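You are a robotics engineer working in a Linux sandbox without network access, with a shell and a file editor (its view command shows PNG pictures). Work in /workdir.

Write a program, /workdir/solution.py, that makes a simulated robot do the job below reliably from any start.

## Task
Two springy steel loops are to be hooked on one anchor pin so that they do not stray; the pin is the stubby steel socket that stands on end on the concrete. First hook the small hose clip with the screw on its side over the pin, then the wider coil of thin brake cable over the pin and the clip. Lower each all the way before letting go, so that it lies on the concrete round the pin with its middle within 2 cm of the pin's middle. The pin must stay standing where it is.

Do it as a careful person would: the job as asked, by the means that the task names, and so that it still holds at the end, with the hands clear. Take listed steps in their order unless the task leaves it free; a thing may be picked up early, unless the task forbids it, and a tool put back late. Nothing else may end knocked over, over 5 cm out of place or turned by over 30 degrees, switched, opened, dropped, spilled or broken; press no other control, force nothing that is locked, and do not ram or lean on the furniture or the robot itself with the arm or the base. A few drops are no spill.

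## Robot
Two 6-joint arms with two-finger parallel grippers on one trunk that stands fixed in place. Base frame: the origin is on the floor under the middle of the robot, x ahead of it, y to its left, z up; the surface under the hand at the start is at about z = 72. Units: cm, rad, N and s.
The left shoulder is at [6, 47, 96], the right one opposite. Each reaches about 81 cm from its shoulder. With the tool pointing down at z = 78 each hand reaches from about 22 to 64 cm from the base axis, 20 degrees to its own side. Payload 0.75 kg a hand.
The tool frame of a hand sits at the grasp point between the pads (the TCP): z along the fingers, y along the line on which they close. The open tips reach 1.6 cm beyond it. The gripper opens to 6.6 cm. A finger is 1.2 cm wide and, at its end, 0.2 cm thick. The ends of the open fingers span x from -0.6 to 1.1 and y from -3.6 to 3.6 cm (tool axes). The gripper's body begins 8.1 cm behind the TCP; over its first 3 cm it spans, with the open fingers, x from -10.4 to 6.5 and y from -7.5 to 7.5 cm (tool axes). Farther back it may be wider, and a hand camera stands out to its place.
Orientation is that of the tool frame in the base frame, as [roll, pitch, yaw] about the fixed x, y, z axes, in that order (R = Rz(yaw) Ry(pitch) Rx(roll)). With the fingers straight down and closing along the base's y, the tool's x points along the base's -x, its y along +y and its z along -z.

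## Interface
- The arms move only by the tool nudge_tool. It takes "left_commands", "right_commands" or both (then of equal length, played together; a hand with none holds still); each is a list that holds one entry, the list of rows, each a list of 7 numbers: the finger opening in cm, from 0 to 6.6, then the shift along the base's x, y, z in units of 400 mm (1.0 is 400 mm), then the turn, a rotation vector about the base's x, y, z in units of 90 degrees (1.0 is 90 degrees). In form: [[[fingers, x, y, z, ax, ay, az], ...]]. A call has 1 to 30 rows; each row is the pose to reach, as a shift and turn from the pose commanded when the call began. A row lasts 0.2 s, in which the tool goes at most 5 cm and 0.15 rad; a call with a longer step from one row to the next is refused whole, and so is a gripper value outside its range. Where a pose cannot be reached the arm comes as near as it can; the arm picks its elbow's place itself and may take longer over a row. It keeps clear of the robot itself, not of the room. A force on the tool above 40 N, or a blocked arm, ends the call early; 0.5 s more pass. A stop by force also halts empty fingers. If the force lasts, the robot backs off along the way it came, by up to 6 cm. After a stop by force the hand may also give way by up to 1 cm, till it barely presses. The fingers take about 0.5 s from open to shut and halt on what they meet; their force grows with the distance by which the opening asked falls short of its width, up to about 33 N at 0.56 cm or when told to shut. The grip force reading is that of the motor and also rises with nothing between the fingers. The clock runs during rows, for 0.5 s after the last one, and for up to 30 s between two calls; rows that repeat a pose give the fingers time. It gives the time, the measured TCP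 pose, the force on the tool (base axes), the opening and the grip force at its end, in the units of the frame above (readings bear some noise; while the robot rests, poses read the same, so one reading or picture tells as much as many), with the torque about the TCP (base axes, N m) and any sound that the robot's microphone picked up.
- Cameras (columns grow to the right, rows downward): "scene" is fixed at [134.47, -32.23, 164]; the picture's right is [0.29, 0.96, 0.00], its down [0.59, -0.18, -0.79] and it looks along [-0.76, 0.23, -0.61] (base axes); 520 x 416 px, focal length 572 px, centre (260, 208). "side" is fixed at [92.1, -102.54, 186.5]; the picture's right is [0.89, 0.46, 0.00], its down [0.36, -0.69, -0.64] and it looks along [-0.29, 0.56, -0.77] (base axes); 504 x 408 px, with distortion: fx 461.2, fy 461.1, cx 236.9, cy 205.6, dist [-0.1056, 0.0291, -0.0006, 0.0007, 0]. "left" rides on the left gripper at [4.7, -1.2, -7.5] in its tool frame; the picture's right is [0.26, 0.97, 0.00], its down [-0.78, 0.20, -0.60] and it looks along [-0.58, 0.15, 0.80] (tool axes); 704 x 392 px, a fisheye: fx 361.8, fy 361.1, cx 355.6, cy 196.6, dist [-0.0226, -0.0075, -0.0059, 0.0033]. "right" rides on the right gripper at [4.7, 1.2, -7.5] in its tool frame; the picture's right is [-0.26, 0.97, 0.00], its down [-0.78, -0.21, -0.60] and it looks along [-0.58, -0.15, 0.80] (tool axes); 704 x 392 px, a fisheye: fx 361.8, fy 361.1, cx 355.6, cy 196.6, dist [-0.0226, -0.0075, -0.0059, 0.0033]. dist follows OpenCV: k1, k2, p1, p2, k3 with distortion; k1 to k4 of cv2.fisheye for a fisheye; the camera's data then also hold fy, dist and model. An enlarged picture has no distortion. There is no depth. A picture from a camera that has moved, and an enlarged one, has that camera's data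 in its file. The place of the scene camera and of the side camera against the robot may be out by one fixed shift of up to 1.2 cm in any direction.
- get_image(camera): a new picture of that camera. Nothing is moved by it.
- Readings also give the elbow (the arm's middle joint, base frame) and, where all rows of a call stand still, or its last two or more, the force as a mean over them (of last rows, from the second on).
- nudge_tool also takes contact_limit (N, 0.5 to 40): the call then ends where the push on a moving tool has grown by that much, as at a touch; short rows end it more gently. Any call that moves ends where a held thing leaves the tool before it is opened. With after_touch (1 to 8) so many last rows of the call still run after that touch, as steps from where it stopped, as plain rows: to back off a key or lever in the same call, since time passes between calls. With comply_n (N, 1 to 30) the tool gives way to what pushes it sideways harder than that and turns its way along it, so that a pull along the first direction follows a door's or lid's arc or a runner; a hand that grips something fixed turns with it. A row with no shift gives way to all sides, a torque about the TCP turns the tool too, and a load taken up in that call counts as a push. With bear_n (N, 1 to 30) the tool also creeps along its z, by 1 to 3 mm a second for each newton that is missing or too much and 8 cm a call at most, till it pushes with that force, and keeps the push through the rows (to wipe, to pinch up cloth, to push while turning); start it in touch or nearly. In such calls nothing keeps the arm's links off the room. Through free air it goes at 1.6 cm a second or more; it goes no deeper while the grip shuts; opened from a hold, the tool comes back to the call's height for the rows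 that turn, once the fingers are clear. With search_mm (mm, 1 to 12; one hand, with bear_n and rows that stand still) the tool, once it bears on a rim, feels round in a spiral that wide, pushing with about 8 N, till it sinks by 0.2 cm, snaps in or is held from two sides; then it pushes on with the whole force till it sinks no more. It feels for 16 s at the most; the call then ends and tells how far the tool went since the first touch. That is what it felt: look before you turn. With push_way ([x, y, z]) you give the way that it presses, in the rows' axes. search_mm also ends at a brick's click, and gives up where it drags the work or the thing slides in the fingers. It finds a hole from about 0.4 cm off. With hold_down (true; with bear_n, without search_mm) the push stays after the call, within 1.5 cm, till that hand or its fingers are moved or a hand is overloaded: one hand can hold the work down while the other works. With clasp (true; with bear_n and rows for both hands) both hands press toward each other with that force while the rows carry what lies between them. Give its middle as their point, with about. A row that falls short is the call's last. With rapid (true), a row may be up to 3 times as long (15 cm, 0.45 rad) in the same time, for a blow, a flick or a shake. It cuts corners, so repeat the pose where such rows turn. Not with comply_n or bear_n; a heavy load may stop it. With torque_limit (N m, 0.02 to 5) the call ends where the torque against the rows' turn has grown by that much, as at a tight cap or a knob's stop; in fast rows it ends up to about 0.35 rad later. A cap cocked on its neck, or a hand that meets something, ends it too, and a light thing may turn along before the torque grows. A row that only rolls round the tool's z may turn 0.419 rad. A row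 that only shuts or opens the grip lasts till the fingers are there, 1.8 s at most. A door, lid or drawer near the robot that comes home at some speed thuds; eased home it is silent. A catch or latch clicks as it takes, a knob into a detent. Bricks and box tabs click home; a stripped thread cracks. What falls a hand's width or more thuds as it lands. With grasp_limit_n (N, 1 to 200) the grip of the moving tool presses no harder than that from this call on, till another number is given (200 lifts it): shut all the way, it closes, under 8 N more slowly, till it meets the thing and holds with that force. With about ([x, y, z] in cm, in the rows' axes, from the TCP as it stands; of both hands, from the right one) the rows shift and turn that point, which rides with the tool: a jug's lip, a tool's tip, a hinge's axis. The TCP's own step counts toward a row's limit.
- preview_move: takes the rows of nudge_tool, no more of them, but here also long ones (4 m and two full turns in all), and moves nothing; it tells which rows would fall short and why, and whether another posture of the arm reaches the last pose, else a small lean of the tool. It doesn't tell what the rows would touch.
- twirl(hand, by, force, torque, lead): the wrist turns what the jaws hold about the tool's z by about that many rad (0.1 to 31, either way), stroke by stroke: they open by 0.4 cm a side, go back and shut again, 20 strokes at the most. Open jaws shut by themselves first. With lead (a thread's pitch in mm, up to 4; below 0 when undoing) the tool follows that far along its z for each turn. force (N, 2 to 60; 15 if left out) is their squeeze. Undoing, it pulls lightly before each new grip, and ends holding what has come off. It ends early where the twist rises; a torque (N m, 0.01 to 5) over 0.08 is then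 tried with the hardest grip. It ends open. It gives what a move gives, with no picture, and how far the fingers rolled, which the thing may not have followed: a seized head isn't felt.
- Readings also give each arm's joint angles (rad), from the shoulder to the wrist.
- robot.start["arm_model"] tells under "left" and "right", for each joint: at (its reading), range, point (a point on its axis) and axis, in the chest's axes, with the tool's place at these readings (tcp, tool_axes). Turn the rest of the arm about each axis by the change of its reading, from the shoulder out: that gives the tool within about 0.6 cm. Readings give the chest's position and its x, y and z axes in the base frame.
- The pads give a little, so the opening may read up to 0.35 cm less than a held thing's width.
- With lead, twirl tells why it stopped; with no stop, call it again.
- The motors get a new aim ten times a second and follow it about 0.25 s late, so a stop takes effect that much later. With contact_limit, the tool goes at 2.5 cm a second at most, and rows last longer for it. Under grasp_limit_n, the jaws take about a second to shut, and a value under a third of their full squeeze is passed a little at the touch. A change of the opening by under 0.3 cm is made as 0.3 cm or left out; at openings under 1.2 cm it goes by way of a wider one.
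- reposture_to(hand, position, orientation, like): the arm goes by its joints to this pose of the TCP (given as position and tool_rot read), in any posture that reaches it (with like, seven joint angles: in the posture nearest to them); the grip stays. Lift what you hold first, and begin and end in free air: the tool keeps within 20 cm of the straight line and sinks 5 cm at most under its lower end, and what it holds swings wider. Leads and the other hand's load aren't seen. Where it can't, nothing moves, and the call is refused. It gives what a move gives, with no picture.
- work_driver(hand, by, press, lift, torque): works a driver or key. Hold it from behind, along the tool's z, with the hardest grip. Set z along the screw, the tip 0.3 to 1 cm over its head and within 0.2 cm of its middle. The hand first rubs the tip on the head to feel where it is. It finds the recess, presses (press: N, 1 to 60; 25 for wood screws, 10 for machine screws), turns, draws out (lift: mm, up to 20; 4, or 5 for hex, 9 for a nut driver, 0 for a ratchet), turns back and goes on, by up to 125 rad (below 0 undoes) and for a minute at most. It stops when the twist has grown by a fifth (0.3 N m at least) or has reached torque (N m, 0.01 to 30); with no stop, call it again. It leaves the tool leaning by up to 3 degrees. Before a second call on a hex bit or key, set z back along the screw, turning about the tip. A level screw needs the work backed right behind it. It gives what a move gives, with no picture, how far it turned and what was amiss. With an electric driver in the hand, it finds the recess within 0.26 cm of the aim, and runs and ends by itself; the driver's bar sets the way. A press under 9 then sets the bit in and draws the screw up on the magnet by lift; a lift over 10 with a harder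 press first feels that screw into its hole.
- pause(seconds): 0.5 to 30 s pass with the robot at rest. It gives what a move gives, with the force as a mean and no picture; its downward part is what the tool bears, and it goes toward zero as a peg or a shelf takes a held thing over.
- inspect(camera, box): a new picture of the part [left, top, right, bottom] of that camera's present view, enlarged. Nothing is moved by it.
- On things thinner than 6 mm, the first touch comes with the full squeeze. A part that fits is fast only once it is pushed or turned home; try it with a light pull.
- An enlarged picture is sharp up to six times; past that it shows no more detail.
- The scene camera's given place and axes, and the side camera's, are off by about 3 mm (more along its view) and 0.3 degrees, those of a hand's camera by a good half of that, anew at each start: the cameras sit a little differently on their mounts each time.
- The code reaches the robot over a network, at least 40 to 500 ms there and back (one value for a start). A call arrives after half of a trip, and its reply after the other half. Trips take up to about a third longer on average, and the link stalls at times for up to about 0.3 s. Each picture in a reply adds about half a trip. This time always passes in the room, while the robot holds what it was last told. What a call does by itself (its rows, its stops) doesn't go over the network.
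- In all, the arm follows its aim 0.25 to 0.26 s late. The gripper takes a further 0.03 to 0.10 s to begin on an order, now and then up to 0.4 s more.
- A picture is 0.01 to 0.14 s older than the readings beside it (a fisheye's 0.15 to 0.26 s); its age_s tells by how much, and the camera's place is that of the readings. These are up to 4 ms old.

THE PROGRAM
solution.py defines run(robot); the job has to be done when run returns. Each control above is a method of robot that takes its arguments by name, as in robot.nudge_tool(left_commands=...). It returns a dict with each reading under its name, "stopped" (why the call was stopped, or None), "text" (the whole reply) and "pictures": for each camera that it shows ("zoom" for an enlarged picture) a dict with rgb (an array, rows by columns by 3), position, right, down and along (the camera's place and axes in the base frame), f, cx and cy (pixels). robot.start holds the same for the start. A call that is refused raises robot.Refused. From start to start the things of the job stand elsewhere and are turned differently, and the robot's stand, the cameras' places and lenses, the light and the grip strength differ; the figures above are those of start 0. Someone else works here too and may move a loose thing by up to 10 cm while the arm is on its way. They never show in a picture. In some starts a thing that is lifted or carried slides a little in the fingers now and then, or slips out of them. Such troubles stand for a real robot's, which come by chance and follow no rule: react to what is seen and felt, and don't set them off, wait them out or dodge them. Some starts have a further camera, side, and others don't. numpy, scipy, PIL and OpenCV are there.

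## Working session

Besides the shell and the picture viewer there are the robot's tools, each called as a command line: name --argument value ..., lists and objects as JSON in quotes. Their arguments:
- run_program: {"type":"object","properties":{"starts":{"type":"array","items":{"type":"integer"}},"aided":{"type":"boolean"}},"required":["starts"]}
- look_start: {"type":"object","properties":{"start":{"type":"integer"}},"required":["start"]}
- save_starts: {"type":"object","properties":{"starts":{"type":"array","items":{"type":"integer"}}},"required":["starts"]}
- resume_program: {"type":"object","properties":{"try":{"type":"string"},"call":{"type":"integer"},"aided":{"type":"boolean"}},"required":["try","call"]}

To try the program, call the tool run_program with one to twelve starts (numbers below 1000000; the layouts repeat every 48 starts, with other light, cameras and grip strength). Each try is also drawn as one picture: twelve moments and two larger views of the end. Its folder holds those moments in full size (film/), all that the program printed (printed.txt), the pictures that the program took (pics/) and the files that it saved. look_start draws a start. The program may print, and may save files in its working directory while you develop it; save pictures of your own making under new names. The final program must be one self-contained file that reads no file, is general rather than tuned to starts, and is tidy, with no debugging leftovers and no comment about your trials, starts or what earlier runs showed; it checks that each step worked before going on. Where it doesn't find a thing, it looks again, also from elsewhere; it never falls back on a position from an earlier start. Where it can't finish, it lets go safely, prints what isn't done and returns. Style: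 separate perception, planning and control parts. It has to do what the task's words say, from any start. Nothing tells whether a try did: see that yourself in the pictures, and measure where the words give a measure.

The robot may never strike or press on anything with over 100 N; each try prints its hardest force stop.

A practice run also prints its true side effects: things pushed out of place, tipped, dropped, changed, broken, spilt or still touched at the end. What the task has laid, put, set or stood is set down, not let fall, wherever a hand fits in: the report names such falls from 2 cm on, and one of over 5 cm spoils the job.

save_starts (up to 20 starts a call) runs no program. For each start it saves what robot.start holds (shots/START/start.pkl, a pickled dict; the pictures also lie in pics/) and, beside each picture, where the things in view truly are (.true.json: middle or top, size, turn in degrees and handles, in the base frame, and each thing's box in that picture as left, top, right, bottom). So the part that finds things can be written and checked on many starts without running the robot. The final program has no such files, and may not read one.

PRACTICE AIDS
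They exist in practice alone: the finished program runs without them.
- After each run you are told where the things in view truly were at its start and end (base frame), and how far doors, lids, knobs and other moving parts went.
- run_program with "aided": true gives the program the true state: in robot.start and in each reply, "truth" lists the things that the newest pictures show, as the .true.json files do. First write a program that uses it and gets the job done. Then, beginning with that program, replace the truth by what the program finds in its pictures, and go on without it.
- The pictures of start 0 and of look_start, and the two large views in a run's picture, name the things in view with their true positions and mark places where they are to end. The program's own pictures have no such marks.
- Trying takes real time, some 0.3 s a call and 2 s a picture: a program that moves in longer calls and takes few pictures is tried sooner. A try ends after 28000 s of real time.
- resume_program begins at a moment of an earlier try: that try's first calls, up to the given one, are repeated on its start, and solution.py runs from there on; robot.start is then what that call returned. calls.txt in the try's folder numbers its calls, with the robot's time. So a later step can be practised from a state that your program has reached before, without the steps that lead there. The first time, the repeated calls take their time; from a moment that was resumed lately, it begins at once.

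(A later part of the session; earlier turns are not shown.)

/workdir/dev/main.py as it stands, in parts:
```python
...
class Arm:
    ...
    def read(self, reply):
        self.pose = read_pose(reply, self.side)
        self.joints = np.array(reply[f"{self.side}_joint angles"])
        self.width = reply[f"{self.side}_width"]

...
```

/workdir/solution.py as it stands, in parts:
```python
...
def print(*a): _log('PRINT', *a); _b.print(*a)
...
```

```bash
cd /workdir; grep -E "PLAN|PRINT|find hose" runs/024_start583820/notes.txt | head -9 | cut -c1-150; cp dev/main.py solution.py; python - <<'E'
import ast,re,random
s=open('solution.py').read(); ast.parse(s)
print('long:',[i for i,l in enumerate(s.split('\n')) if len(l)>120], re.findall(r'open\(|truth|pickle|imwrite|imread',s))
r=random.SystemRandom(); L=[r.randrange(100,1000000) for _ in range(12)]; print(L,[x%48 for x in L])
E
```

```text
  6   find hose clip g [36.  4. 72.] 2 -> [0.76] [ 0.58 -0.31  1.4 ] [-11.  41.] true err [ 0.06  0.62 -0.4 ] tilt 47 P
  6   find hose clip g [36.  4. 72.] 2 -> [0.23] [ 0.66 -0.24  0.78] [-2. -1.] true err [ 0.24  0.25 -0.82] tilt 47 
  9 PLAN hose clip right RELAY [36. -6. 72.] lean 10.0 yaws [107. 102.] aside -0.0 open 6.6 lift 1.6 off [0. 0. 0.] cost 2.6 screw 278.0
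 13   find hose clip g [36.58  3.69 73.56] 1.5 -> [0.14] [-0.54 -0.51 -2.3 ] [ 44. -10.] true err [ 0.1  -0.42 -2.57] tilt 47 P
 14 PRINT Trying the hose clip again: the hose clip is not where it was
 22   find hose clip g [36.58  3.69 72.  ] 2 -> [0.76, 0.33] [0.01 0.06 1.32] [-12.  41.] true err [ 0.07  0.68 -0.47] tilt 47 P
 22   find hose clip g [36.58  3.69 72.  ] 2 -> [0.26] [0.03 0.18 0.94] [-7. -0.] true err [ 0.14  0.37 -0.67] tilt 47 
 23 PLAN hose clip left RELAY [36. -6. 72.] lean 10.0 yaws [-71. -60.] aside -0.0 open 6.6 lift 1.6 off [0. 0. 0.] cost 2.9 screw 276.0
 26   find hose clip g [36.59  3.76 73.56] 1.5 -> [0.8] [-0.02 -0.02 -0.35] [-12.  41.] true err [ 0.04  0.66 -0.58] tilt 47 P
long: [] []
[72103, 566513, 782522, 725595, 316888, 390157, 161824, 95987, 537635, 119570, 47995, 639331] [7, 17, 26, 27, 40, 13, 16, 35, 35, 2, 43, 19]
```

run_program --starts '[72103,566513,782522,725595,316888,390157,161824,95987,537635,119570,47995,639331]' --aided false

```text
start 72103: the program ran to its end; ended at 394 s after 182 calls; force stops 0; side effects: none; picture: runs/025_start72103/film.png
truly, at the start (base frame, cm): hose clip middle [32.5, 26.4, 72.6], turned 167.0 degrees; concrete work stage top [60.0, 17.0, 72.0], turned -90.0 degrees; coiled brake cable middle [44.2, -24.4, 72.2], turned -173.0 degrees; socket middle [36.7, 11.0, 73.4], turned -90.0 degrees; 13 mm spanner middle [59.1, -24.0, 72.3], turned -177.0 degrees; pliers handle middle [61.8, -17.0, 72.6], turned to 0.0 degrees (shut 0.0, open 28.0); red pliers middle [62.3, -19.2, 72.6], turned 2.0 degrees; pliers handle middle [62.7, -11.4, 72.5], turned to 0.0 degrees (shut 0.0, open 28.0); black pliers middle [62.5, -12.5, 72.5], turned 10.0 degrees; screwdriver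 middle [65.8, 26.1, 72.8], turned -152.0 degrees; open tin middle [28.0, -44.0, 75.7], turned -90.0 degrees; freewheel middle [74.8, -20.9, 73.9], turned -80.0 degrees; steel pin middle [67.9, 10.1, 72.3], turned -177.0 degrees
truly, at the end (base frame, cm): hose clip middle [36.1, 11.3, 72.6], turned -113.0 degrees; concrete work stage top [60.0, 17.0, 72.0], turned -90.0 degrees; coiled brake cable middle [36.1, 10.9, 72.2], turned -60.0 degrees; open tin middle [28.0, -44.0, 75.7], turned -90.0 degrees; socket middle [36.7, 11.0, 73.4], turned -90.0 degrees; pedal middle [36.3, -59.1, 73.0], turned -10.0 degrees; pedal platform middle [36.0, -60.4, 73.0], turned to 0.0 degrees (shut 0.0, open 360.0); 13 mm spanner middle [59.1, -24.0, 72.3], turned -177.0 degrees; screwdriver middle [65.8, 26.1, 72.8], turned -152.0 degrees; red pliers middle [62.3, -19.2, 72.6], turned 2.0 degrees; pliers handle middle [61.8, -17.0, 72.6], turned to 0.0 degrees (shut 0.0, open 28.0); grease jar middle [67.6, -44.5, 77.3], turned -90.0 degrees; black pliers middle [62.5, -12.5, 72.5], turned 10.0 degrees; pliers handle middle [62.7, -11.4, 72.5], turned to 0.0 degrees (shut 0.0, open 28.0)
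truly, parts that move: pliers handle turns from 0 (shut) to 28 (open) degrees: 0 at the start, 0 to 0 on the way, 0 at the end; pliers handle turns from 0 (shut) to 28 (open) degrees: 0 at the start, 0 to 0 on the way, 0 at the end; pedal platform turns from 0 (shut) to 360 (open) degrees: 0 at the start, 0 to 0 on the way, 0 at the end; pliers handle turns from 0 (shut) to 28 (open) degrees: 0 at the start, 0 to 0 on the way, 0 at the end
Trying the hose clip again: the hose clip is not where it was
Both loops lie round the pin.

start 566513: the program ran to its end; ended at 295 s after 168 calls; force stops 0; side effects: none; picture: runs/025_start566513/film.png
truly, at the start (base frame, cm): hose clip middle [36.2, 20.8, 72.6], turned -157.0 degrees; concrete work stage top [60.0, 12.0, 72.0], turned -90.0 degrees; coiled brake cable middle [40.1, -11.1, 72.2], turned 146.0 degrees; socket middle [55.7, -7.2, 73.4], turned -90.0 degrees; 13 mm spanner middle [59.1, -29.0, 72.3], turned -177.0 degrees; pliers handle middle [61.8, -22.0, 72.6], turned to 0.0 degrees (shut 0.0, open 28.0); red pliers middle [62.3, -24.2, 72.6], turned 2.0 degrees; pliers handle middle [62.7, -16.4, 72.5], turned to 0.0 degrees (shut 0.0, open 28.0); black pliers middle [62.5, -17.5, 72.5], turned 10.0 degrees; open tin middle [28.0, -49.0, 75.7], turned -90.0 degrees; screwdriver middle [65.8, 21.0, 72.8], turned -152.0 degrees
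truly, at the end (base frame, cm): hose clip middle [56.0, -7.0, 72.6], turned 112.0 degrees; concrete work stage top [60.0, 12.0, 72.0], turned -90.0 degrees; coiled brake cable middle [56.2, -7.3, 72.2], turned 84.0 degrees; open tin middle [28.0, -49.0, 75.7], turned -90.0 degrees; 13 mm spanner middle [59.1, -29.0, 72.3], turned -177.0 degrees; pedal middle [36.3, -64.1, 73.0], turned -10.0 degrees; red pliers middle [62.3, -24.2, 72.6], turned 2.0 degrees; pliers handle middle [61.8, -22.0, 72.6], turned to 0.0 degrees (shut 0.0, open 28.0); pedal platform middle [36.0, -65.4, 73.0], turned to 0.0 degrees (shut 0.0, open 360.0); screwdriver middle [65.8, 21.0, 72.8], turned -152.0 degrees; socket middle [55.7, -7.2, 73.4], turned -90.0 degrees; black pliers middle [62.5, -17.5, 72.5], turned 10.0 degrees; pliers handle middle [62.7, -16.4, 72.5], turned to 0.0 degrees (shut 0.0, open 28.0); grease jar middle [67.6, -49.5, 77.3], turned -90.0 degrees
truly, parts that move: pliers handle turns from 0 (shut) to 28 (open) degrees: 0 at the start, 0 to 0 on the way, 0 at the end; pliers handle turns from 0 (shut) to 28 (open) degrees: 0 at the start, 0 to 0 on the way, 0 at the end; pedal platform turns from 0 (shut) to 360 (open) degrees: 0 at the start, 0 to 0 on the way, 0 at the end; pliers handle turns from 0 (shut) to 28 (open) degrees: 0 at the start, 0 to 0 on the way, 0 at the end; sliding jaw slides from 0 (shut) to 30 (open) mm: 24 at the start, 24 to 24 on the way, 24 at the end
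Both loops lie round the pin.

start 782522: the program ran to its end; ended at 440 s after 210 calls; force stops 0; side effects: none; picture: runs/025_start782522/film.png
truly, at the start (base frame, cm): hose clip middle [29.9, 24.6, 72.6], turned -126.0 degrees; concrete work stage top [60.0, 17.0, 72.0], turned -90.0 degrees; coiled brake cable middle [44.9, -11.7, 72.2], turned -23.0 degrees; screwdriver middle [65.8, 26.1, 72.8], turned -152.0 degrees; socket middle [54.7, 1.7, 73.4], turned -90.0 degrees; steel pin middle [67.9, 10.1, 72.3], turned -177.0 degrees; 22 mm washer middle [71.2, 30.4, 72.1], turned -90.0 degrees; 10 mm spanner middle [73.0, 17.8, 72.3], turned 152.0 degrees; crank dust cap middle [75.0, 20.0, 72.4], turned -90.0 degrees; crank dust cap middle [74.2, 13.4, 72.4], turned -90.0 degrees; 13 mm spanner middle [59.1, -24.0, 72.3], turned -177.0 degrees; open tin middle [28.0, -44.0, 75.7], turned -90.0 degrees; pliers handle middle [62.7, -11.4, 72.5], turned to 0.0 degrees (shut 0.0, open 28.0); pliers handle middle [61.8, -17.0, 72.6], turned to 0.0 degrees (shut 0.0, open 28.0); black pliers middle [62.5, -12.5, 72.5], turned 10.0 degrees; red pliers middle [62.3, -19.2, 72.6], turned 2.0 degrees
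truly, at the end (base frame, cm): hose clip middle [54.1, 1.9, 72.6], turned -105.0 degrees; concrete work stage top [60.0, 17.0, 72.0], turned -90.0 degrees; coiled brake cable middle [54.8, 1.6, 72.2], turned -104.0 degrees; open tin middle [28.0, -44.0, 75.7], turned -90.0 degrees; pedal middle [36.3, -59.1, 73.0], turned -10.0 degrees; pedal platform middle [36.0, -60.4, 73.0], turned to 0.0 degrees (shut 0.0, open 360.0); 13 mm spanner middle [59.1, -24.0, 72.3], turned -177.0 degrees; screwdriver middle [65.8, 26.1, 72.8], turned -152.0 degrees; red pliers middle [62.3, -19.2, 72.6], turned 2.0 degrees; pliers handle middle [61.8, -17.0, 72.6], turned to 0.0 degrees (shut 0.0, open 28.0); grease jar middle [67.6, -44.5, 77.3], turned -90.0 degrees; black pliers middle [62.5, -12.5, 72.5], turned 10.0 degrees; pliers handle middle [62.7, -11.4, 72.5], turned to 0.0 degrees (shut 0.0, open 28.0); socket middle [54.7, 1.7, 73.4], turned -90.0 degrees
truly, parts that move: pliers handle turns from 0 (shut) to 28 (open) degrees: 0 at the start, 0 to 0 on the way, 0 at the end; pliers handle turns from 0 (shut) to 28 (open) degrees: 0 at the start, 0 to 0 on the way, 0 at the end; pedal platform turns from 0 (shut) to 360 (open) degrees: 0 at the start, 0 to 0 on the way, 0 at the end; pliers handle turns from 0 (shut) to 28 (open) degrees: 0 at the start, 0 to 0 on the way, 0 at the end; sliding jaw slides from 0 (shut) to 30 (open) mm: 24 at the start, 24 to 24 on the way, 24 at the end
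Trying the hose clip again: the hose clip is not where it was
Trying the hose clip again: the left hand cannot reach
Trying the hose clip again: the left hand cannot reach
Both loops lie round the pin.

start 725595: the program ran to its end; ended at 315 s after 150 calls; force stops 0; side effects: none; picture: runs/025_start725595/film.png
truly, at the start (base frame, cm): hose clip middle [37.4, 19.2, 72.6], turned 63.0 degrees; concrete work stage top [60.0, 17.0, 72.0], turned -90.0 degrees; coiled brake cable middle [44.0, -6.4, 72.2], turned -159.0 degrees; socket middle [37.2, 11.6, 73.4], turned -90.0 degrees; screwdriver middle [65.8, 26.0, 72.8], turned -152.0 degrees; 13 mm spanner middle [59.1, -24.0, 72.3], turned -177.0 degrees; pliers handle middle [61.8, -17.0, 72.6], turned to 0.0 degrees (shut 0.0, open 28.0); steel pin middle [67.9, 10.1, 72.3], turned -177.0 degrees; pliers handle middle [62.7, -11.4, 72.5], turned to 0.0 degrees (shut 0.0, open 28.0); black pliers middle [62.5, -12.5, 72.5], turned 10.0 degrees; red pliers middle [62.3, -19.2, 72.6], turned 2.0 degrees; open tin middle [28.0, -44.0, 75.7], turned -90.0 degrees; 10 mm spanner middle [73.0, 17.8, 72.3], turned 152.0 degrees; 22 mm washer middle [71.2, 30.4, 72.1], turned -90.0 degrees; crank dust cap middle [74.2, 13.4, 72.4], turned -90.0 degrees; crank dust cap middle [75.0, 20.0, 72.4], turned -90.0 degrees
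truly, at the end (base frame, cm): hose clip middle [37.5, 11.4, 72.6], turned 45.0 degrees; concrete work stage top [60.0, 17.0, 72.0], turned -90.0 degrees; coiled brake cable middle [37.0, 11.0, 72.2], turned -83.0 degrees; open tin middle [28.0, -44.0, 75.7], turned -90.0 degrees; socket middle [37.2, 11.6, 73.4], turned -90.0 degrees; pedal middle [36.3, -59.1, 73.0], turned -10.0 degrees; pedal platform middle [36.0, -60.4, 73.0], turned to 0.0 degrees (shut 0.0, open 360.0); 13 mm spanner middle [59.1, -24.0, 72.3], turned -177.0 degrees; screwdriver middle [65.8, 26.0, 72.8], turned -152.0 degrees; red pliers middle [62.3, -19.2, 72.6], turned 2.0 degrees; pliers handle middle [61.8, -17.0, 72.6], turned to 0.0 degrees (shut 0.0, open 28.0); grease jar middle [67.6, -44.5, 77.3], turned -90.0 degrees; black pliers middle [62.5, -12.5, 72.5], turned 10.0 degrees; pliers handle middle [62.7, -11.4, 72.5], turned to 0.0 degrees (shut 0.0, open 28.0)
truly, parts that move: pliers handle turns from 0 (shut) to 28 (open) degrees: 0 at the start, 0 to 0 on the way, 0 at the end; pliers handle turns from 0 (shut) to 28 (open) degrees: 0 at the start, 0 to 0 on the way, 0 at the end; pedal platform turns from 0 (shut) to 360 (open) degrees: 0 at the start, 0 to 0 on the way, 0 at the end; pliers handle turns from 0 (shut) to 28 (open) degrees: 0 at the start, 0 to 0 on the way, 0 at the end
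Trying the hose clip again: the hose clip is not where it was
Both loops lie round the pin.

start 316888: the program ran to its end; ended at 253 s after 125 calls; force stops 0; side effects: none; picture: runs/025_start316888/film.png
truly, at the start (base frame, cm): hose clip middle [58.7, 11.1, 72.6], turned 111.0 degrees; concrete work stage top [65.0, 12.0, 72.0], turned -90.0 degrees; coiled brake cable middle [40.5, -8.8, 72.2], turned -62.0 degrees; socket middle [38.5, 7.2, 73.4], turned -90.0 degrees; 13 mm spanner middle [64.1, -29.0, 72.3], turned -177.0 degrees; pliers handle middle [66.8, -22.0, 72.6], turned to 0.0 degrees (shut 0.0, open 28.0); pliers handle middle [67.7, -16.4, 72.5], turned to 0.0 degrees (shut 0.0, open 28.0); black pliers middle [67.5, -17.5, 72.5], turned 10.0 degrees; red pliers middle [67.3, -24.2, 72.6], turned 2.0 degrees; open tin middle [33.0, -49.0, 75.7], turned -90.0 degrees
truly, at the end (base frame, cm): hose clip middle [38.5, 6.8, 72.6], turned -3.0 degrees; concrete work stage top [65.0, 12.0, 72.0], turned -90.0 degrees; coiled brake cable middle [38.4, 6.3, 72.2], turned 34.0 degrees; open tin middle [33.0, -49.0, 75.7], turned -90.0 degrees; socket middle [38.5, 7.2, 73.4], turned -90.0 degrees; pedal middle [41.3, -64.1, 73.0], turned -10.0 degrees; 13 mm spanner middle [64.1, -29.0, 72.3], turned -177.0 degrees; pedal platform middle [41.0, -65.4, 73.0], turned to 0.0 degrees (shut 0.0, open 360.0); red pliers middle [67.3, -24.2, 72.6], turned 2.0 degrees; pliers handle middle [66.8, -22.0, 72.6], turned to 0.0 degrees (shut 0.0, open 28.0); screwdriver middle [70.8, 21.1, 72.8], turned -152.0 degrees
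truly, parts that move: pliers handle turns from 0 (shut) to 28 (open) degrees: 0 at the start, 0 to 0 on the way, 0 at the end; pliers handle turns from 0 (shut) to 28 (open) degrees: 0 at the start, 0 to 0 on the way, 0 at the end; pedal platform turns from 0 (shut) to 360 (open) degrees: 0 at the start, 0 to 0 on the way, 0 at the end; pliers handle turns from 0 (shut) to 28 (open) degrees: 0 at the start, 0 to 0 on the way, 0 at the end
Both loops lie round the pin.

start 390157: the program ran to its end; ended at 277 s after 145 calls; force stops 0; side effects: none; picture: runs/025_start390157/film.png
truly, at the start (base frame, cm): hose clip middle [37.4, 4.6, 72.6], turned 88.0 degrees; concrete work stage top [60.0, 12.0, 72.0], turned -90.0 degrees; coiled brake cable middle [34.2, -11.5, 72.2], turned -126.0 degrees; socket middle [36.2, -1.4, 73.4], turned -90.0 degrees; 13 mm spanner middle [59.1, -29.0, 72.3], turned -177.0 degrees; screwdriver middle [65.8, 21.1, 72.8], turned -152.0 degrees; red pliers middle [62.3, -24.2, 72.6], turned 2.0 degrees; pliers handle middle [61.8, -22.0, 72.6], turned to 0.0 degrees (shut 0.0, open 28.0); black pliers middle [62.5, -17.5, 72.5], turned 10.0 degrees; open tin middle [28.0, -49.0, 75.7], turned -90.0 degrees; pliers handle middle [62.7, -16.4, 72.5], turned to 0.0 degrees (shut 0.0, open 28.0); steel pin middle [67.9, 5.1, 72.3], turned -177.0 degrees; 10 mm spanner middle [73.0, 12.8, 72.3], turned 152.0 degrees; crank dust cap middle [74.2, 8.4, 72.4], turned -90.0 degrees; 22 mm washer middle [71.2, 25.4, 72.1], turned -90.0 degrees; crank dust cap middle [75.0, 15.0, 72.4], turned -90.0 degrees
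truly, at the end (base frame, cm): hose clip middle [36.4, -1.0, 72.6], turned 126.0 degrees; concrete work stage top [60.0, 12.0, 72.0], turned -90.0 degrees; coiled brake cable middle [36.4, -1.0, 72.2], turned -125.0 degrees; open tin middle [28.0, -49.0, 75.7], turned -90.0 degrees; 13 mm spanner middle [59.1, -29.0, 72.3], turned -177.0 degrees; pedal middle [36.3, -64.1, 73.0], turned -10.0 degrees; socket middle [36.2, -1.4, 73.4], turned -90.0 degrees; red pliers middle [62.3, -24.2, 72.6], turned 2.0 degrees; pliers handle middle [61.8, -22.0, 72.6], turned to 0.0 degrees (shut 0.0, open 28.0); pedal platform middle [36.0, -65.4, 73.0], turned to 0.0 degrees (shut 0.0, open 360.0); screwdriver middle [65.8, 21.1, 72.8], turned -152.0 degrees; black pliers middle [62.5, -17.5, 72.5], turned 10.0 degrees; pliers handle middle [62.7, -16.4, 72.5], turned to 0.0 degrees (shut 0.0, open 28.0); grease jar middle [67.6, -49.5, 77.3], turned -90.0 degrees
truly, parts that move: pliers handle turns from 0 (shut) to 28 (open) degrees: 0 at the start, 0 to 0 on the way, 0 at the end; pliers handle turns from 0 (shut) to 28 (open) degrees: 0 at the start, 0 to 0 on the way, 0 at the end; pedal platform turns from 0 (shut) to 360 (open) degrees: 0 at the start, 0 to 0 on the way, 0 at the end; pliers handle turns from 0 (shut) to 28 (open) degrees: 0 at the start, 0 to 0 on the way, 0 at the end
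Trying the hose clip again: the hose clip is not where it was
Both loops lie round the pin.

start 161824: the program ran to its end; ended at 409 s after 226 calls; force stops 0; side effects: none; picture: runs/025_start161824/film.png
truly, at the start (base frame, cm): hose clip middle [35.7, 11.9, 72.6], turned -126.0 degrees; concrete work stage top [60.0, 2.0, 72.0], turned -90.0 degrees; coiled brake cable middle [53.4, -16.1, 72.2], turned -27.0 degrees; socket middle [54.2, -5.2, 73.4], turned -90.0 degrees; pliers handle middle [62.7, -26.4, 72.5], turned to 0.0 degrees (shut 0.0, open 28.0); black pliers middle [62.5, -27.5, 72.5], turned 10.0 degrees; pliers handle middle [61.8, -32.0, 72.6], turned to 0.0 degrees (shut 0.0, open 28.0); red pliers middle [62.3, -34.2, 72.6], turned 2.0 degrees; 13 mm spanner middle [59.1, -39.0, 72.3], turned -177.0 degrees; steel pin middle [67.9, -4.9, 72.3], turned -177.0 degrees; screwdriver middle [65.8, 11.1, 72.8], turned -152.0 degrees; socket wrench middle [75.3, -12.2, 73.0], turned -168.0 degrees; crank dust cap middle [74.2, -1.6, 72.4], turned -90.0 degrees; 10 mm spanner middle [73.0, 2.8, 72.3], turned 152.0 degrees; freewheel middle [74.8, -35.9, 73.9], turned -80.0 degrees
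truly, at the end (base frame, cm): hose clip middle [54.4, -4.9, 72.6], turned 146.0 degrees; concrete work stage top [60.0, 2.0, 72.0], turned -90.0 degrees; coiled brake cable middle [54.2, -4.7, 72.2], turned 16.0 degrees; open tin middle [28.0, -59.0, 75.7], turned -90.0 degrees; 13 mm spanner middle [59.1, -39.0, 72.3], turned -177.0 degrees; pliers handle middle [61.8, -32.0, 72.6], turned to 0.0 degrees (shut 0.0, open 28.0); red pliers middle [62.3, -34.2, 72.6], turned 2.0 degrees; black pliers middle [62.5, -27.5, 72.5], turned 10.0 degrees; pliers handle middle [62.7, -26.4, 72.5], turned to 0.0 degrees (shut 0.0, open 28.0); socket middle [54.2, -5.2, 73.4], turned -90.0 degrees; grease brush middle [33.8, 69.8, 72.6], turned -6.0 degrees; screwdriver middle [65.8, 11.1, 72.8], turned -152.0 degrees
truly, parts that move: pliers handle turns from 0 (shut) to 28 (open) degrees: 0 at the start, 0 to 0 on the way, 0 at the end; pliers handle turns from 0 (shut) to 28 (open) degrees: 0 at the start, 0 to 0 on the way, 0 at the end; twist shifter turns from 0 (shut) to 100 (open) degrees: 0 at the start, 0 to 0 on the way, 0 at the end; rear brake lever turns from 0 (shut) to 20 (open) degrees: -0 at the start, -0 to -0 on the way, -0 at the end; pliers handle turns from 0 (shut) to 28 (open) degrees: 0 at the start, 0 to 0 on the way, 0 at the end
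Trying the hose clip again: the hose clip is not where it was
Trying the hose clip again: stopped in row 7 (right hand): the held thing left the tool; the commanded pose is now the measured one
Both loops lie round the pin.

start 95987: the program ran to its end; ended at 578 s after 343 calls; force stops 0; side effects: hose clip tipped; picture: runs/025_start95987/film.png
truly, at the start (base frame, cm): hose clip middle [57.2, 19.8, 72.6], turned -171.0 degrees; concrete work stage top [65.0, 7.0, 72.0], turned -90.0 degrees; coiled brake cable middle [35.2, -21.6, 72.2], turned 166.0 degrees; grease brush middle [38.8, 74.8, 72.6], turned -6.0 degrees; socket middle [52.8, 7.7, 73.4], turned -90.0 degrees; pliers handle middle [67.7, -21.4, 72.5], turned to 0.0 degrees (shut 0.0, open 28.0); 13 mm spanner middle [64.1, -34.0, 72.3], turned -177.0 degrees; pliers handle middle [66.8, -27.0, 72.6], turned to 0.0 degrees (shut 0.0, open 28.0); black pliers middle [67.5, -22.5, 72.5], turned 10.0 degrees; red pliers middle [67.3, -29.2, 72.6], turned 2.0 degrees; rear brake lever middle [66.8, 70.5, 74.6], turned to -0.0 degrees (shut 0.0, open 20.0); open tin middle [33.0, -54.0, 75.7], turned -90.0 degrees; black bicycle middle [56.6, 92.6, 116.1], turned -90.0 degrees; twist shifter middle [70.1, 63.4, 74.0], turned to 0.0 degrees (shut 0.0, open 100.0); steel pin middle [72.9, 0.1, 72.3], turned -177.0 degrees
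truly, at the end (base frame, cm): hose clip middle [52.9, 8.1, 72.5], turned -19.0 degrees; concrete work stage top [65.0, 7.0, 72.0], turned -90.0 degrees; coiled brake cable middle [52.1, 8.8, 72.2], turned 167.0 degrees; open tin middle [33.0, -54.0, 75.7], turned -90.0 degrees; 13 mm spanner middle [64.1, -34.0, 72.3], turned -177.0 degrees; socket middle [52.8, 7.7, 73.4], turned -90.0 degrees; red pliers middle [67.3, -29.2, 72.6], turned 2.0 degrees; pliers handle middle [66.8, -27.0, 72.6], turned to 0.0 degrees (shut 0.0, open 28.0); pedal middle [41.3, -69.1, 73.0], turned -10.0 degrees; black pliers middle [67.5, -22.5, 72.5], turned 10.0 degrees; pliers handle middle [67.7, -21.4, 72.5], turned to 0.0 degrees (shut 0.0, open 28.0); pedal platform middle [41.0, -70.4, 73.0], turned to 0.0 degrees (shut 0.0, open 360.0)
truly, parts that move: pliers handle turns from 0 (shut) to 28 (open) degrees: 0 at the start, 0 to 0 on the way, 0 at the end; pliers handle turns from 0 (shut) to 28 (open) degrees: 0 at the start, 0 to 0 on the way, 0 at the end; rear brake lever turns from 0 (shut) to 20 (open) degrees: -0 at the start, -0 to -0 on the way, -0 at the end; twist shifter turns from 0 (shut) to 100 (open) degrees: 0 at the start, 0 to 0 on the way, 0 at the end; pedal platform turns from 0 (shut) to 360 (open) degrees: 0 at the start, 0 to 0 on the way, 0 at the end; pliers handle turns from 0 (shut) to 28 (open) degrees: 0 at the start, 0 to 0 on the way, 0 at the end
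Trying the hose clip again: stopped in row 6 (left hand): the held thing left the tool; the commanded pose is now the measured one
Trying the hose clip again: stopped in row 6 (left hand): the held thing left the tool; the commanded pose is now the measured one
Trying the hose clip again: stopped in row 7 (left hand): the held thing left the tool; the commanded pose is now the measured one
Trying the coil of brake cable again: stopped in row 7 (left hand): the held thing left the tool; the commanded pose is now the measured one
Trying the coil of brake cable again: stopped in row 6 (left hand): the held thing left the tool; the commanded pose is now the measured one
Both loops lie round the pin.

start 537635: the program ran to its end; ended at 351 s after 174 calls; force stops 0; side effects: none; picture: runs/025_start537635/film.png
truly, at the start (base frame, cm): hose clip middle [57.2, 19.8, 72.6], turned -171.0 degrees; concrete work stage top [65.0, 7.0, 72.0], turned -90.0 degrees; coiled brake cable middle [35.2, -21.6, 72.2], turned 166.0 degrees; socket middle [52.8, 7.7, 73.4], turned -90.0 degrees; pliers handle middle [67.7, -21.4, 72.5], turned to 0.0 degrees (shut 0.0, open 28.0); black pliers middle [67.5, -22.5, 72.5], turned 10.0 degrees; pliers handle middle [66.8, -27.0, 72.6], turned to 0.0 degrees (shut 0.0, open 28.0); red pliers middle [67.3, -29.2, 72.6], turned 2.0 degrees; 13 mm spanner middle [64.1, -34.0, 72.3], turned -177.0 degrees; screwdriver middle [70.8, 16.1, 72.8], turned -152.0 degrees; steel pin middle [72.9, 0.1, 72.3], turned -177.0 degrees
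truly, at the end (base frame, cm): hose clip middle [52.5, 8.1, 72.6], turned -146.0 degrees; concrete work stage top [65.0, 7.0, 72.0], turned -90.0 degrees; coiled brake cable middle [52.2, 7.9, 72.2], turned -136.0 degrees; open tin middle [33.0, -54.0, 75.7], turned -90.0 degrees; 13 mm spanner middle [64.1, -34.0, 72.3], turned -177.0 degrees; socket middle [52.8, 7.7, 73.4], turned -90.0 degrees; red pliers middle [67.3, -29.2, 72.6], turned 2.0 degrees; pliers handle middle [66.8, -27.0, 72.6], turned to 0.0 degrees (shut 0.0, open 28.0); pedal middle [41.3, -69.1, 73.0], turned -10.0 degrees; black pliers middle [67.5, -22.5, 72.5], turned 10.0 degrees; pliers handle middle [67.7, -21.4, 72.5], turned to 0.0 degrees (shut 0.0, open 28.0); pedal platform middle [41.0, -70.4, 73.0], turned to 0.0 degrees (shut 0.0, open 360.0)
truly, parts that move: pliers handle turns from 0 (shut) to 28 (open) degrees: 0 at the start, 0 to 0 on the way, 0 at the end; pliers handle turns from 0 (shut) to 28 (open) degrees: 0 at the start, 0 to 0 on the way, 0 at the end; pedal platform turns from 0 (shut) to 360 (open) degrees: 0 at the start, 0 to 0 on the way, 0 at the end; pliers handle turns from 0 (shut) to 28 (open) degrees: 0 at the start, 0 to 0 on the way, 0 at the end
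Both loops lie round the pin.

start 119570: the program ran to its end; ended at 213 s after 123 calls; force stops 0; side effects: none; picture: runs/025_start119570/film.png
truly, at the start (base frame, cm): hose clip middle [54.2, 19.5, 72.6], turned 35.0 degrees; concrete work stage top [60.0, 12.0, 72.0], turned -90.0 degrees; coiled brake cable middle [31.8, -19.3, 72.2], turned 144.0 degrees; socket middle [40.3, -0.5, 73.4], turned -90.0 degrees; screwdriver middle [65.8, 21.1, 72.8], turned -152.0 degrees; steel pin middle [67.9, 5.1, 72.3], turned -177.0 degrees; pliers handle middle [62.7, -16.4, 72.5], turned to 0.0 degrees (shut 0.0, open 28.0); pliers handle middle [61.8, -22.0, 72.6], turned to 0.0 degrees (shut 0.0, open 28.0); 13 mm spanner middle [59.1, -29.0, 72.3], turned -177.0 degrees; black pliers middle [62.5, -17.5, 72.5], turned 10.0 degrees; red pliers middle [62.3, -24.2, 72.6], turned 2.0 degrees; 10 mm spanner middle [73.0, 12.8, 72.3], turned 152.0 degrees; 22 mm washer middle [71.2, 25.4, 72.1], turned -90.0 degrees; crank dust cap middle [74.2, 8.4, 72.4], turned -90.0 degrees; crank dust cap middle [75.0, 15.0, 72.4], turned -90.0 degrees; open tin middle [28.0, -49.0, 75.7], turned -90.0 degrees
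truly, at the end (base frame, cm): hose clip middle [40.3, -0.8, 72.6], turned 12.0 degrees; concrete work stage top [60.0, 12.0, 72.0], turned -90.0 degrees; coiled brake cable middle [40.1, -0.9, 72.2], turned -121.0 degrees; open tin middle [28.0, -49.0, 75.7], turned -90.0 degrees; 13 mm spanner middle [59.1, -29.0, 72.3], turned -177.0 degrees; pedal middle [36.3, -64.1, 73.0], turned -10.0 degrees; red pliers middle [62.3, -24.2, 72.6], turned 2.0 degrees; pliers handle middle [61.8, -22.0, 72.6], turned to 0.0 degrees (shut 0.0, open 28.0); pedal platform middle [36.0, -65.4, 73.0], turned to 0.0 degrees (shut 0.0, open 360.0); socket middle [40.3, -0.5, 73.4], turned -90.0 degrees; screwdriver middle [65.8, 21.1, 72.8], turned -152.0 degrees; black pliers middle [62.5, -17.5, 72.5], turned 10.0 degrees; pliers handle middle [62.7, -16.4, 72.5], turned to 0.0 degrees (shut 0.0, open 28.0); grease jar middle [67.6, -49.5, 77.3], turned -90.0 degrees
truly, parts that move: pliers handle turns from 0 (shut) to 28 (open) degrees: 0 at the start, 0 to 0 on the way, 0 at the end; pliers handle turns from 0 (shut) to 28 (open) degrees: 0 at the start, 0 to 0 on the way, 0 at the end; pedal platform turns from 0 (shut) to 360 (open) degrees: 0 at the start, 0 to 0 on the way, 0 at the end; pliers handle turns from 0 (shut) to 28 (open) degrees: 0 at the start, 0 to 0 on the way, 0 at the end
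Both loops lie round the pin.

start 47995: the program ran to its end; ended at 230 s after 129 calls; force stops 0; side effects: none; picture: runs/025_start47995/film.png
truly, at the start (base frame, cm): hose clip middle [52.8, 1.3, 72.6], turned -107.0 degrees; concrete work stage top [60.0, 7.0, 72.0], turned -90.0 degrees; coiled brake cable middle [43.3, -18.6, 72.2], turned -67.0 degrees; socket middle [41.2, 4.2, 73.4], turned -90.0 degrees; screwdriver middle [65.8, 16.0, 72.8], turned -152.0 degrees; 13 mm spanner middle [59.1, -34.0, 72.3], turned -177.0 degrees; pliers handle middle [61.8, -27.0, 72.6], turned to 0.0 degrees (shut 0.0, open 28.0); pliers handle middle [62.7, -21.4, 72.5], turned to 0.0 degrees (shut 0.0, open 28.0); black pliers middle [62.5, -22.5, 72.5], turned 10.0 degrees; red pliers middle [62.3, -29.2, 72.6], turned 2.0 degrees; steel pin middle [67.9, 0.1, 72.3], turned -177.0 degrees; open tin middle [28.0, -54.0, 75.7], turned -90.0 degrees
truly, at the end (base frame, cm): hose clip middle [41.2, 4.8, 72.6], turned 177.0 degrees; concrete work stage top [60.0, 7.0, 72.0], turned -90.0 degrees; coiled brake cable middle [41.1, 4.4, 72.2], turned 20.0 degrees; open tin middle [28.0, -54.0, 75.7], turned -90.0 degrees; 13 mm spanner middle [59.1, -34.0, 72.3], turned -177.0 degrees; socket middle [41.2, 4.2, 73.4], turned -90.0 degrees; red pliers middle [62.3, -29.2, 72.6], turned 2.0 degrees; pliers handle middle [61.8, -27.0, 72.6], turned to 0.0 degrees (shut 0.0, open 28.0); black pliers middle [62.5, -22.5, 72.5], turned 10.0 degrees; pliers handle middle [62.7, -21.4, 72.5], turned to 0.0 degrees (shut 0.0, open 28.0); pedal middle [36.3, -69.1, 73.0], turned -10.0 degrees; screwdriver middle [65.8, 16.0, 72.8], turned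 -152.0 degrees; pedal platform middle [36.0, -70.4, 73.0], turned to 0.0 degrees (shut 0.0, open 360.0)
truly, parts that move: pliers handle turns from 0 (shut) to 28 (open) degrees: 0 at the start, 0 to 0 on the way, 0 at the end; pliers handle turns from 0 (shut) to 28 (open) degrees: 0 at the start, 0 to 0 on the way, 0 at the end; pedal platform turns from 0 (shut) to 360 (open) degrees: 0 at the start, 0 to 0 on the way, 0 at the end
Both loops lie round the pin.

start 639331: the program ran to its end; ended at 249 s after 132 calls; force stops 0; side effects: none; picture: runs/025_start639331/film.png
truly, at the start (base frame, cm): hose clip middle [52.3, 4.0, 72.6], turned -13.0 degrees; concrete work stage top [65.0, 12.0, 72.0], turned -90.0 degrees; coiled brake cable middle [42.9, -24.7, 72.2], turned -137.0 degrees; socket middle [44.3, -1.7, 73.4], turned -90.0 degrees; open tin middle [33.0, -49.0, 75.7], turned -90.0 degrees; 13 mm spanner middle [64.1, -29.0, 72.3], turned -177.0 degrees; red pliers middle [67.3, -24.2, 72.6], turned 2.0 degrees; pliers handle middle [66.8, -22.0, 72.6], turned to 0.0 degrees (shut 0.0, open 28.0); black pliers middle [67.5, -17.5, 72.5], turned 10.0 degrees; pliers handle middle [67.7, -16.4, 72.5], turned to 0.0 degrees (shut 0.0, open 28.0); pedal middle [41.3, -64.1, 73.0], turned -10.0 degrees; screwdriver middle [70.8, 21.0, 72.8], turned -152.0 degrees; pedal platform middle [41.0, -65.4, 73.0], turned to 0.0 degrees (shut 0.0, open 360.0)
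truly, at the end (base frame, cm): hose clip middle [44.4, -2.2, 72.6], turned 7.0 degrees; concrete work stage top [65.0, 12.0, 72.0], turned -90.0 degrees; coiled brake cable middle [44.1, -2.6, 72.2], turned -46.0 degrees; open tin middle [33.0, -49.0, 75.7], turned -90.0 degrees; pedal middle [41.3, -64.1, 73.0], turned -10.0 degrees; 13 mm spanner middle [64.1, -29.0, 72.3], turned -177.0 degrees; socket middle [44.3, -1.7, 73.4], turned -90.0 degrees; pedal platform middle [41.0, -65.4, 73.0], turned to 0.0 degrees (shut 0.0, open 360.0); red pliers middle [67.3, -24.2, 72.6], turned 2.0 degrees; pliers handle middle [66.8, -22.0, 72.6], turned to 0.0 degrees (shut 0.0, open 28.0); screwdriver middle [70.8, 21.0, 72.8], turned -152.0 degrees; black pliers middle [67.5, -17.5, 72.5], turned 10.0 degrees
truly, parts that move: pliers handle turns from 0 (shut) to 28 (open) degrees: 0 at the start, 0 to 0 on the way, 0 at the end; pliers handle turns from 0 (shut) to 28 (open) degrees: 0 at the start, 0 to 0 on the way, 0 at the end; pedal platform turns from 0 (shut) to 360 (open) degrees: 0 at the start, 0 to 0 on the way, 0 at the end; pliers handle turns from 0 (shut) to 28 (open) degrees: 0 at the start, 0 to 0 on the way, 0 at the end
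Both loops lie round the pin.
```

```bash
cd /workdir; python - <<'E'
import cv2,numpy as np,glob,os
P=sorted(glob.glob('runs/025_start95987/pics/*_zoom.png'))
print([os.path.basename(p)[:3] for p in P])
def tile(p):
    im=cv2.imread(p); s=230/max(im.shape[:2]); im=cv2.resize(im,None,fx=s,fy=s,interpolation=cv2.INTER_AREA)
    o=np.zeros((230,230,3),np.uint8); o[:im.shape[0],:im.shape[1]]=(255*(im/255.)**0.8).astype(np.uint8); cv2.putText(o,os.path.basename(p)[:3],(5,20),0,0.6,(0,255,255),2); return o
S=P[7:38]+P[-1:]
T=[tile(p) for p in S]
cv2.imwrite('dev/m1.png',np.vstack([np.hstack(T[i:i+8]) for i in range(0,32,8)]))
E
```

```text
['005', '008', '011', '014', '017', '020', '023', '026', '030', '032', '038', '043', '046', '071', '073', '077', '082', '085', '108', '110', '114', '118', '123', '137', '141', '151', '152', '156', '160', '164', '177', '180', '182', '183', '204', '205', '208', '212', '215', '228', '231', '252', '253', '255', '258', '263', '266', '280', '290', '291', '294', '297', '301', '305', '327', '328', '330', '333', '338', '341', '354', '357', '360', '361', '385', '386', '387']
```

View /workdir/dev/m1.png

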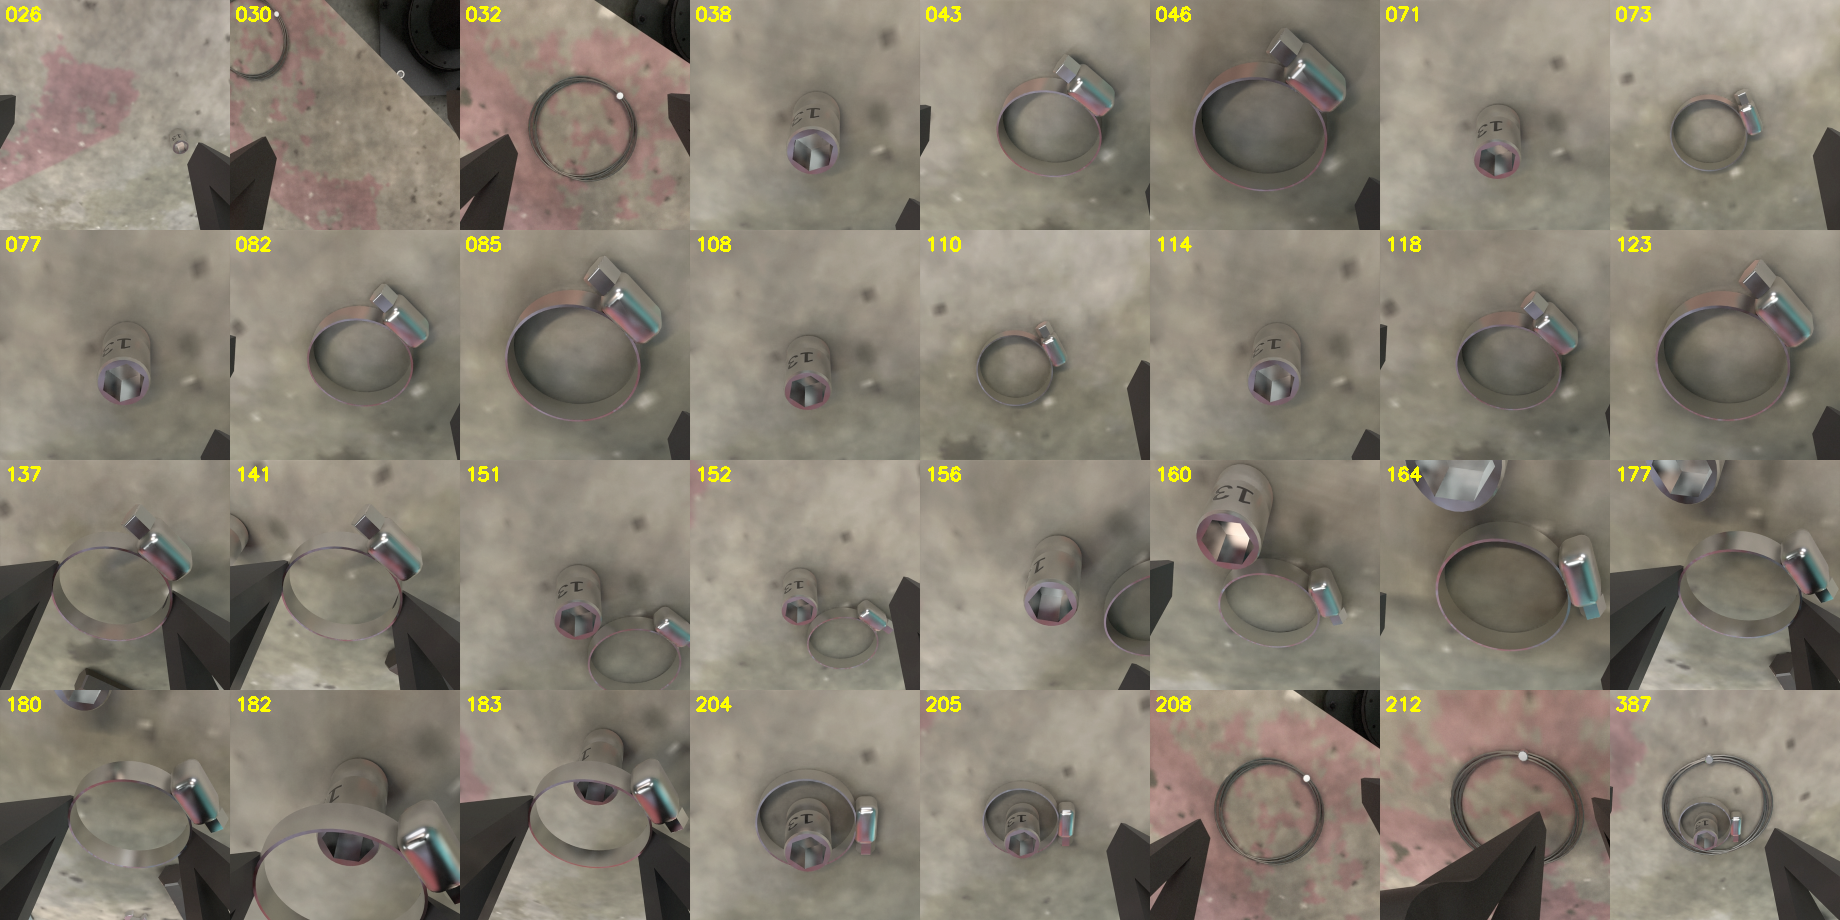

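```bash
cd /workdir; cmp solution.py runs/025_start639331/solution.py && cmp solution.py dev/main.py && echo same; grep -n "print(" solution.py; grep -c -E "truth|pickle|open\(" solution.py; cat runs/025_start*/printed.txt | sed 's/stopped in row.*held thing left.*/slip/' | sort | uniq -c
```

```text
same
1172:            print(f"Trying the {shape.name} again: {trouble}")
1188:        print("Both loops lie round the pin.")
1191:        print(f"Not done: {trouble}. Not hooked: {missing or 'nothing, but the result is unchecked'}.")
1196:            print(f"The {arm.side} hand could not be parked: {trouble}")
0
     12 Both loops lie round the pin.
      2 Trying the coil of brake cable again: slip
      4 Trying the hose clip again: slip
      5 Trying the hose clip again: the hose clip is not where it was
      2 Trying the hose clip again: the left hand cannot reach
```

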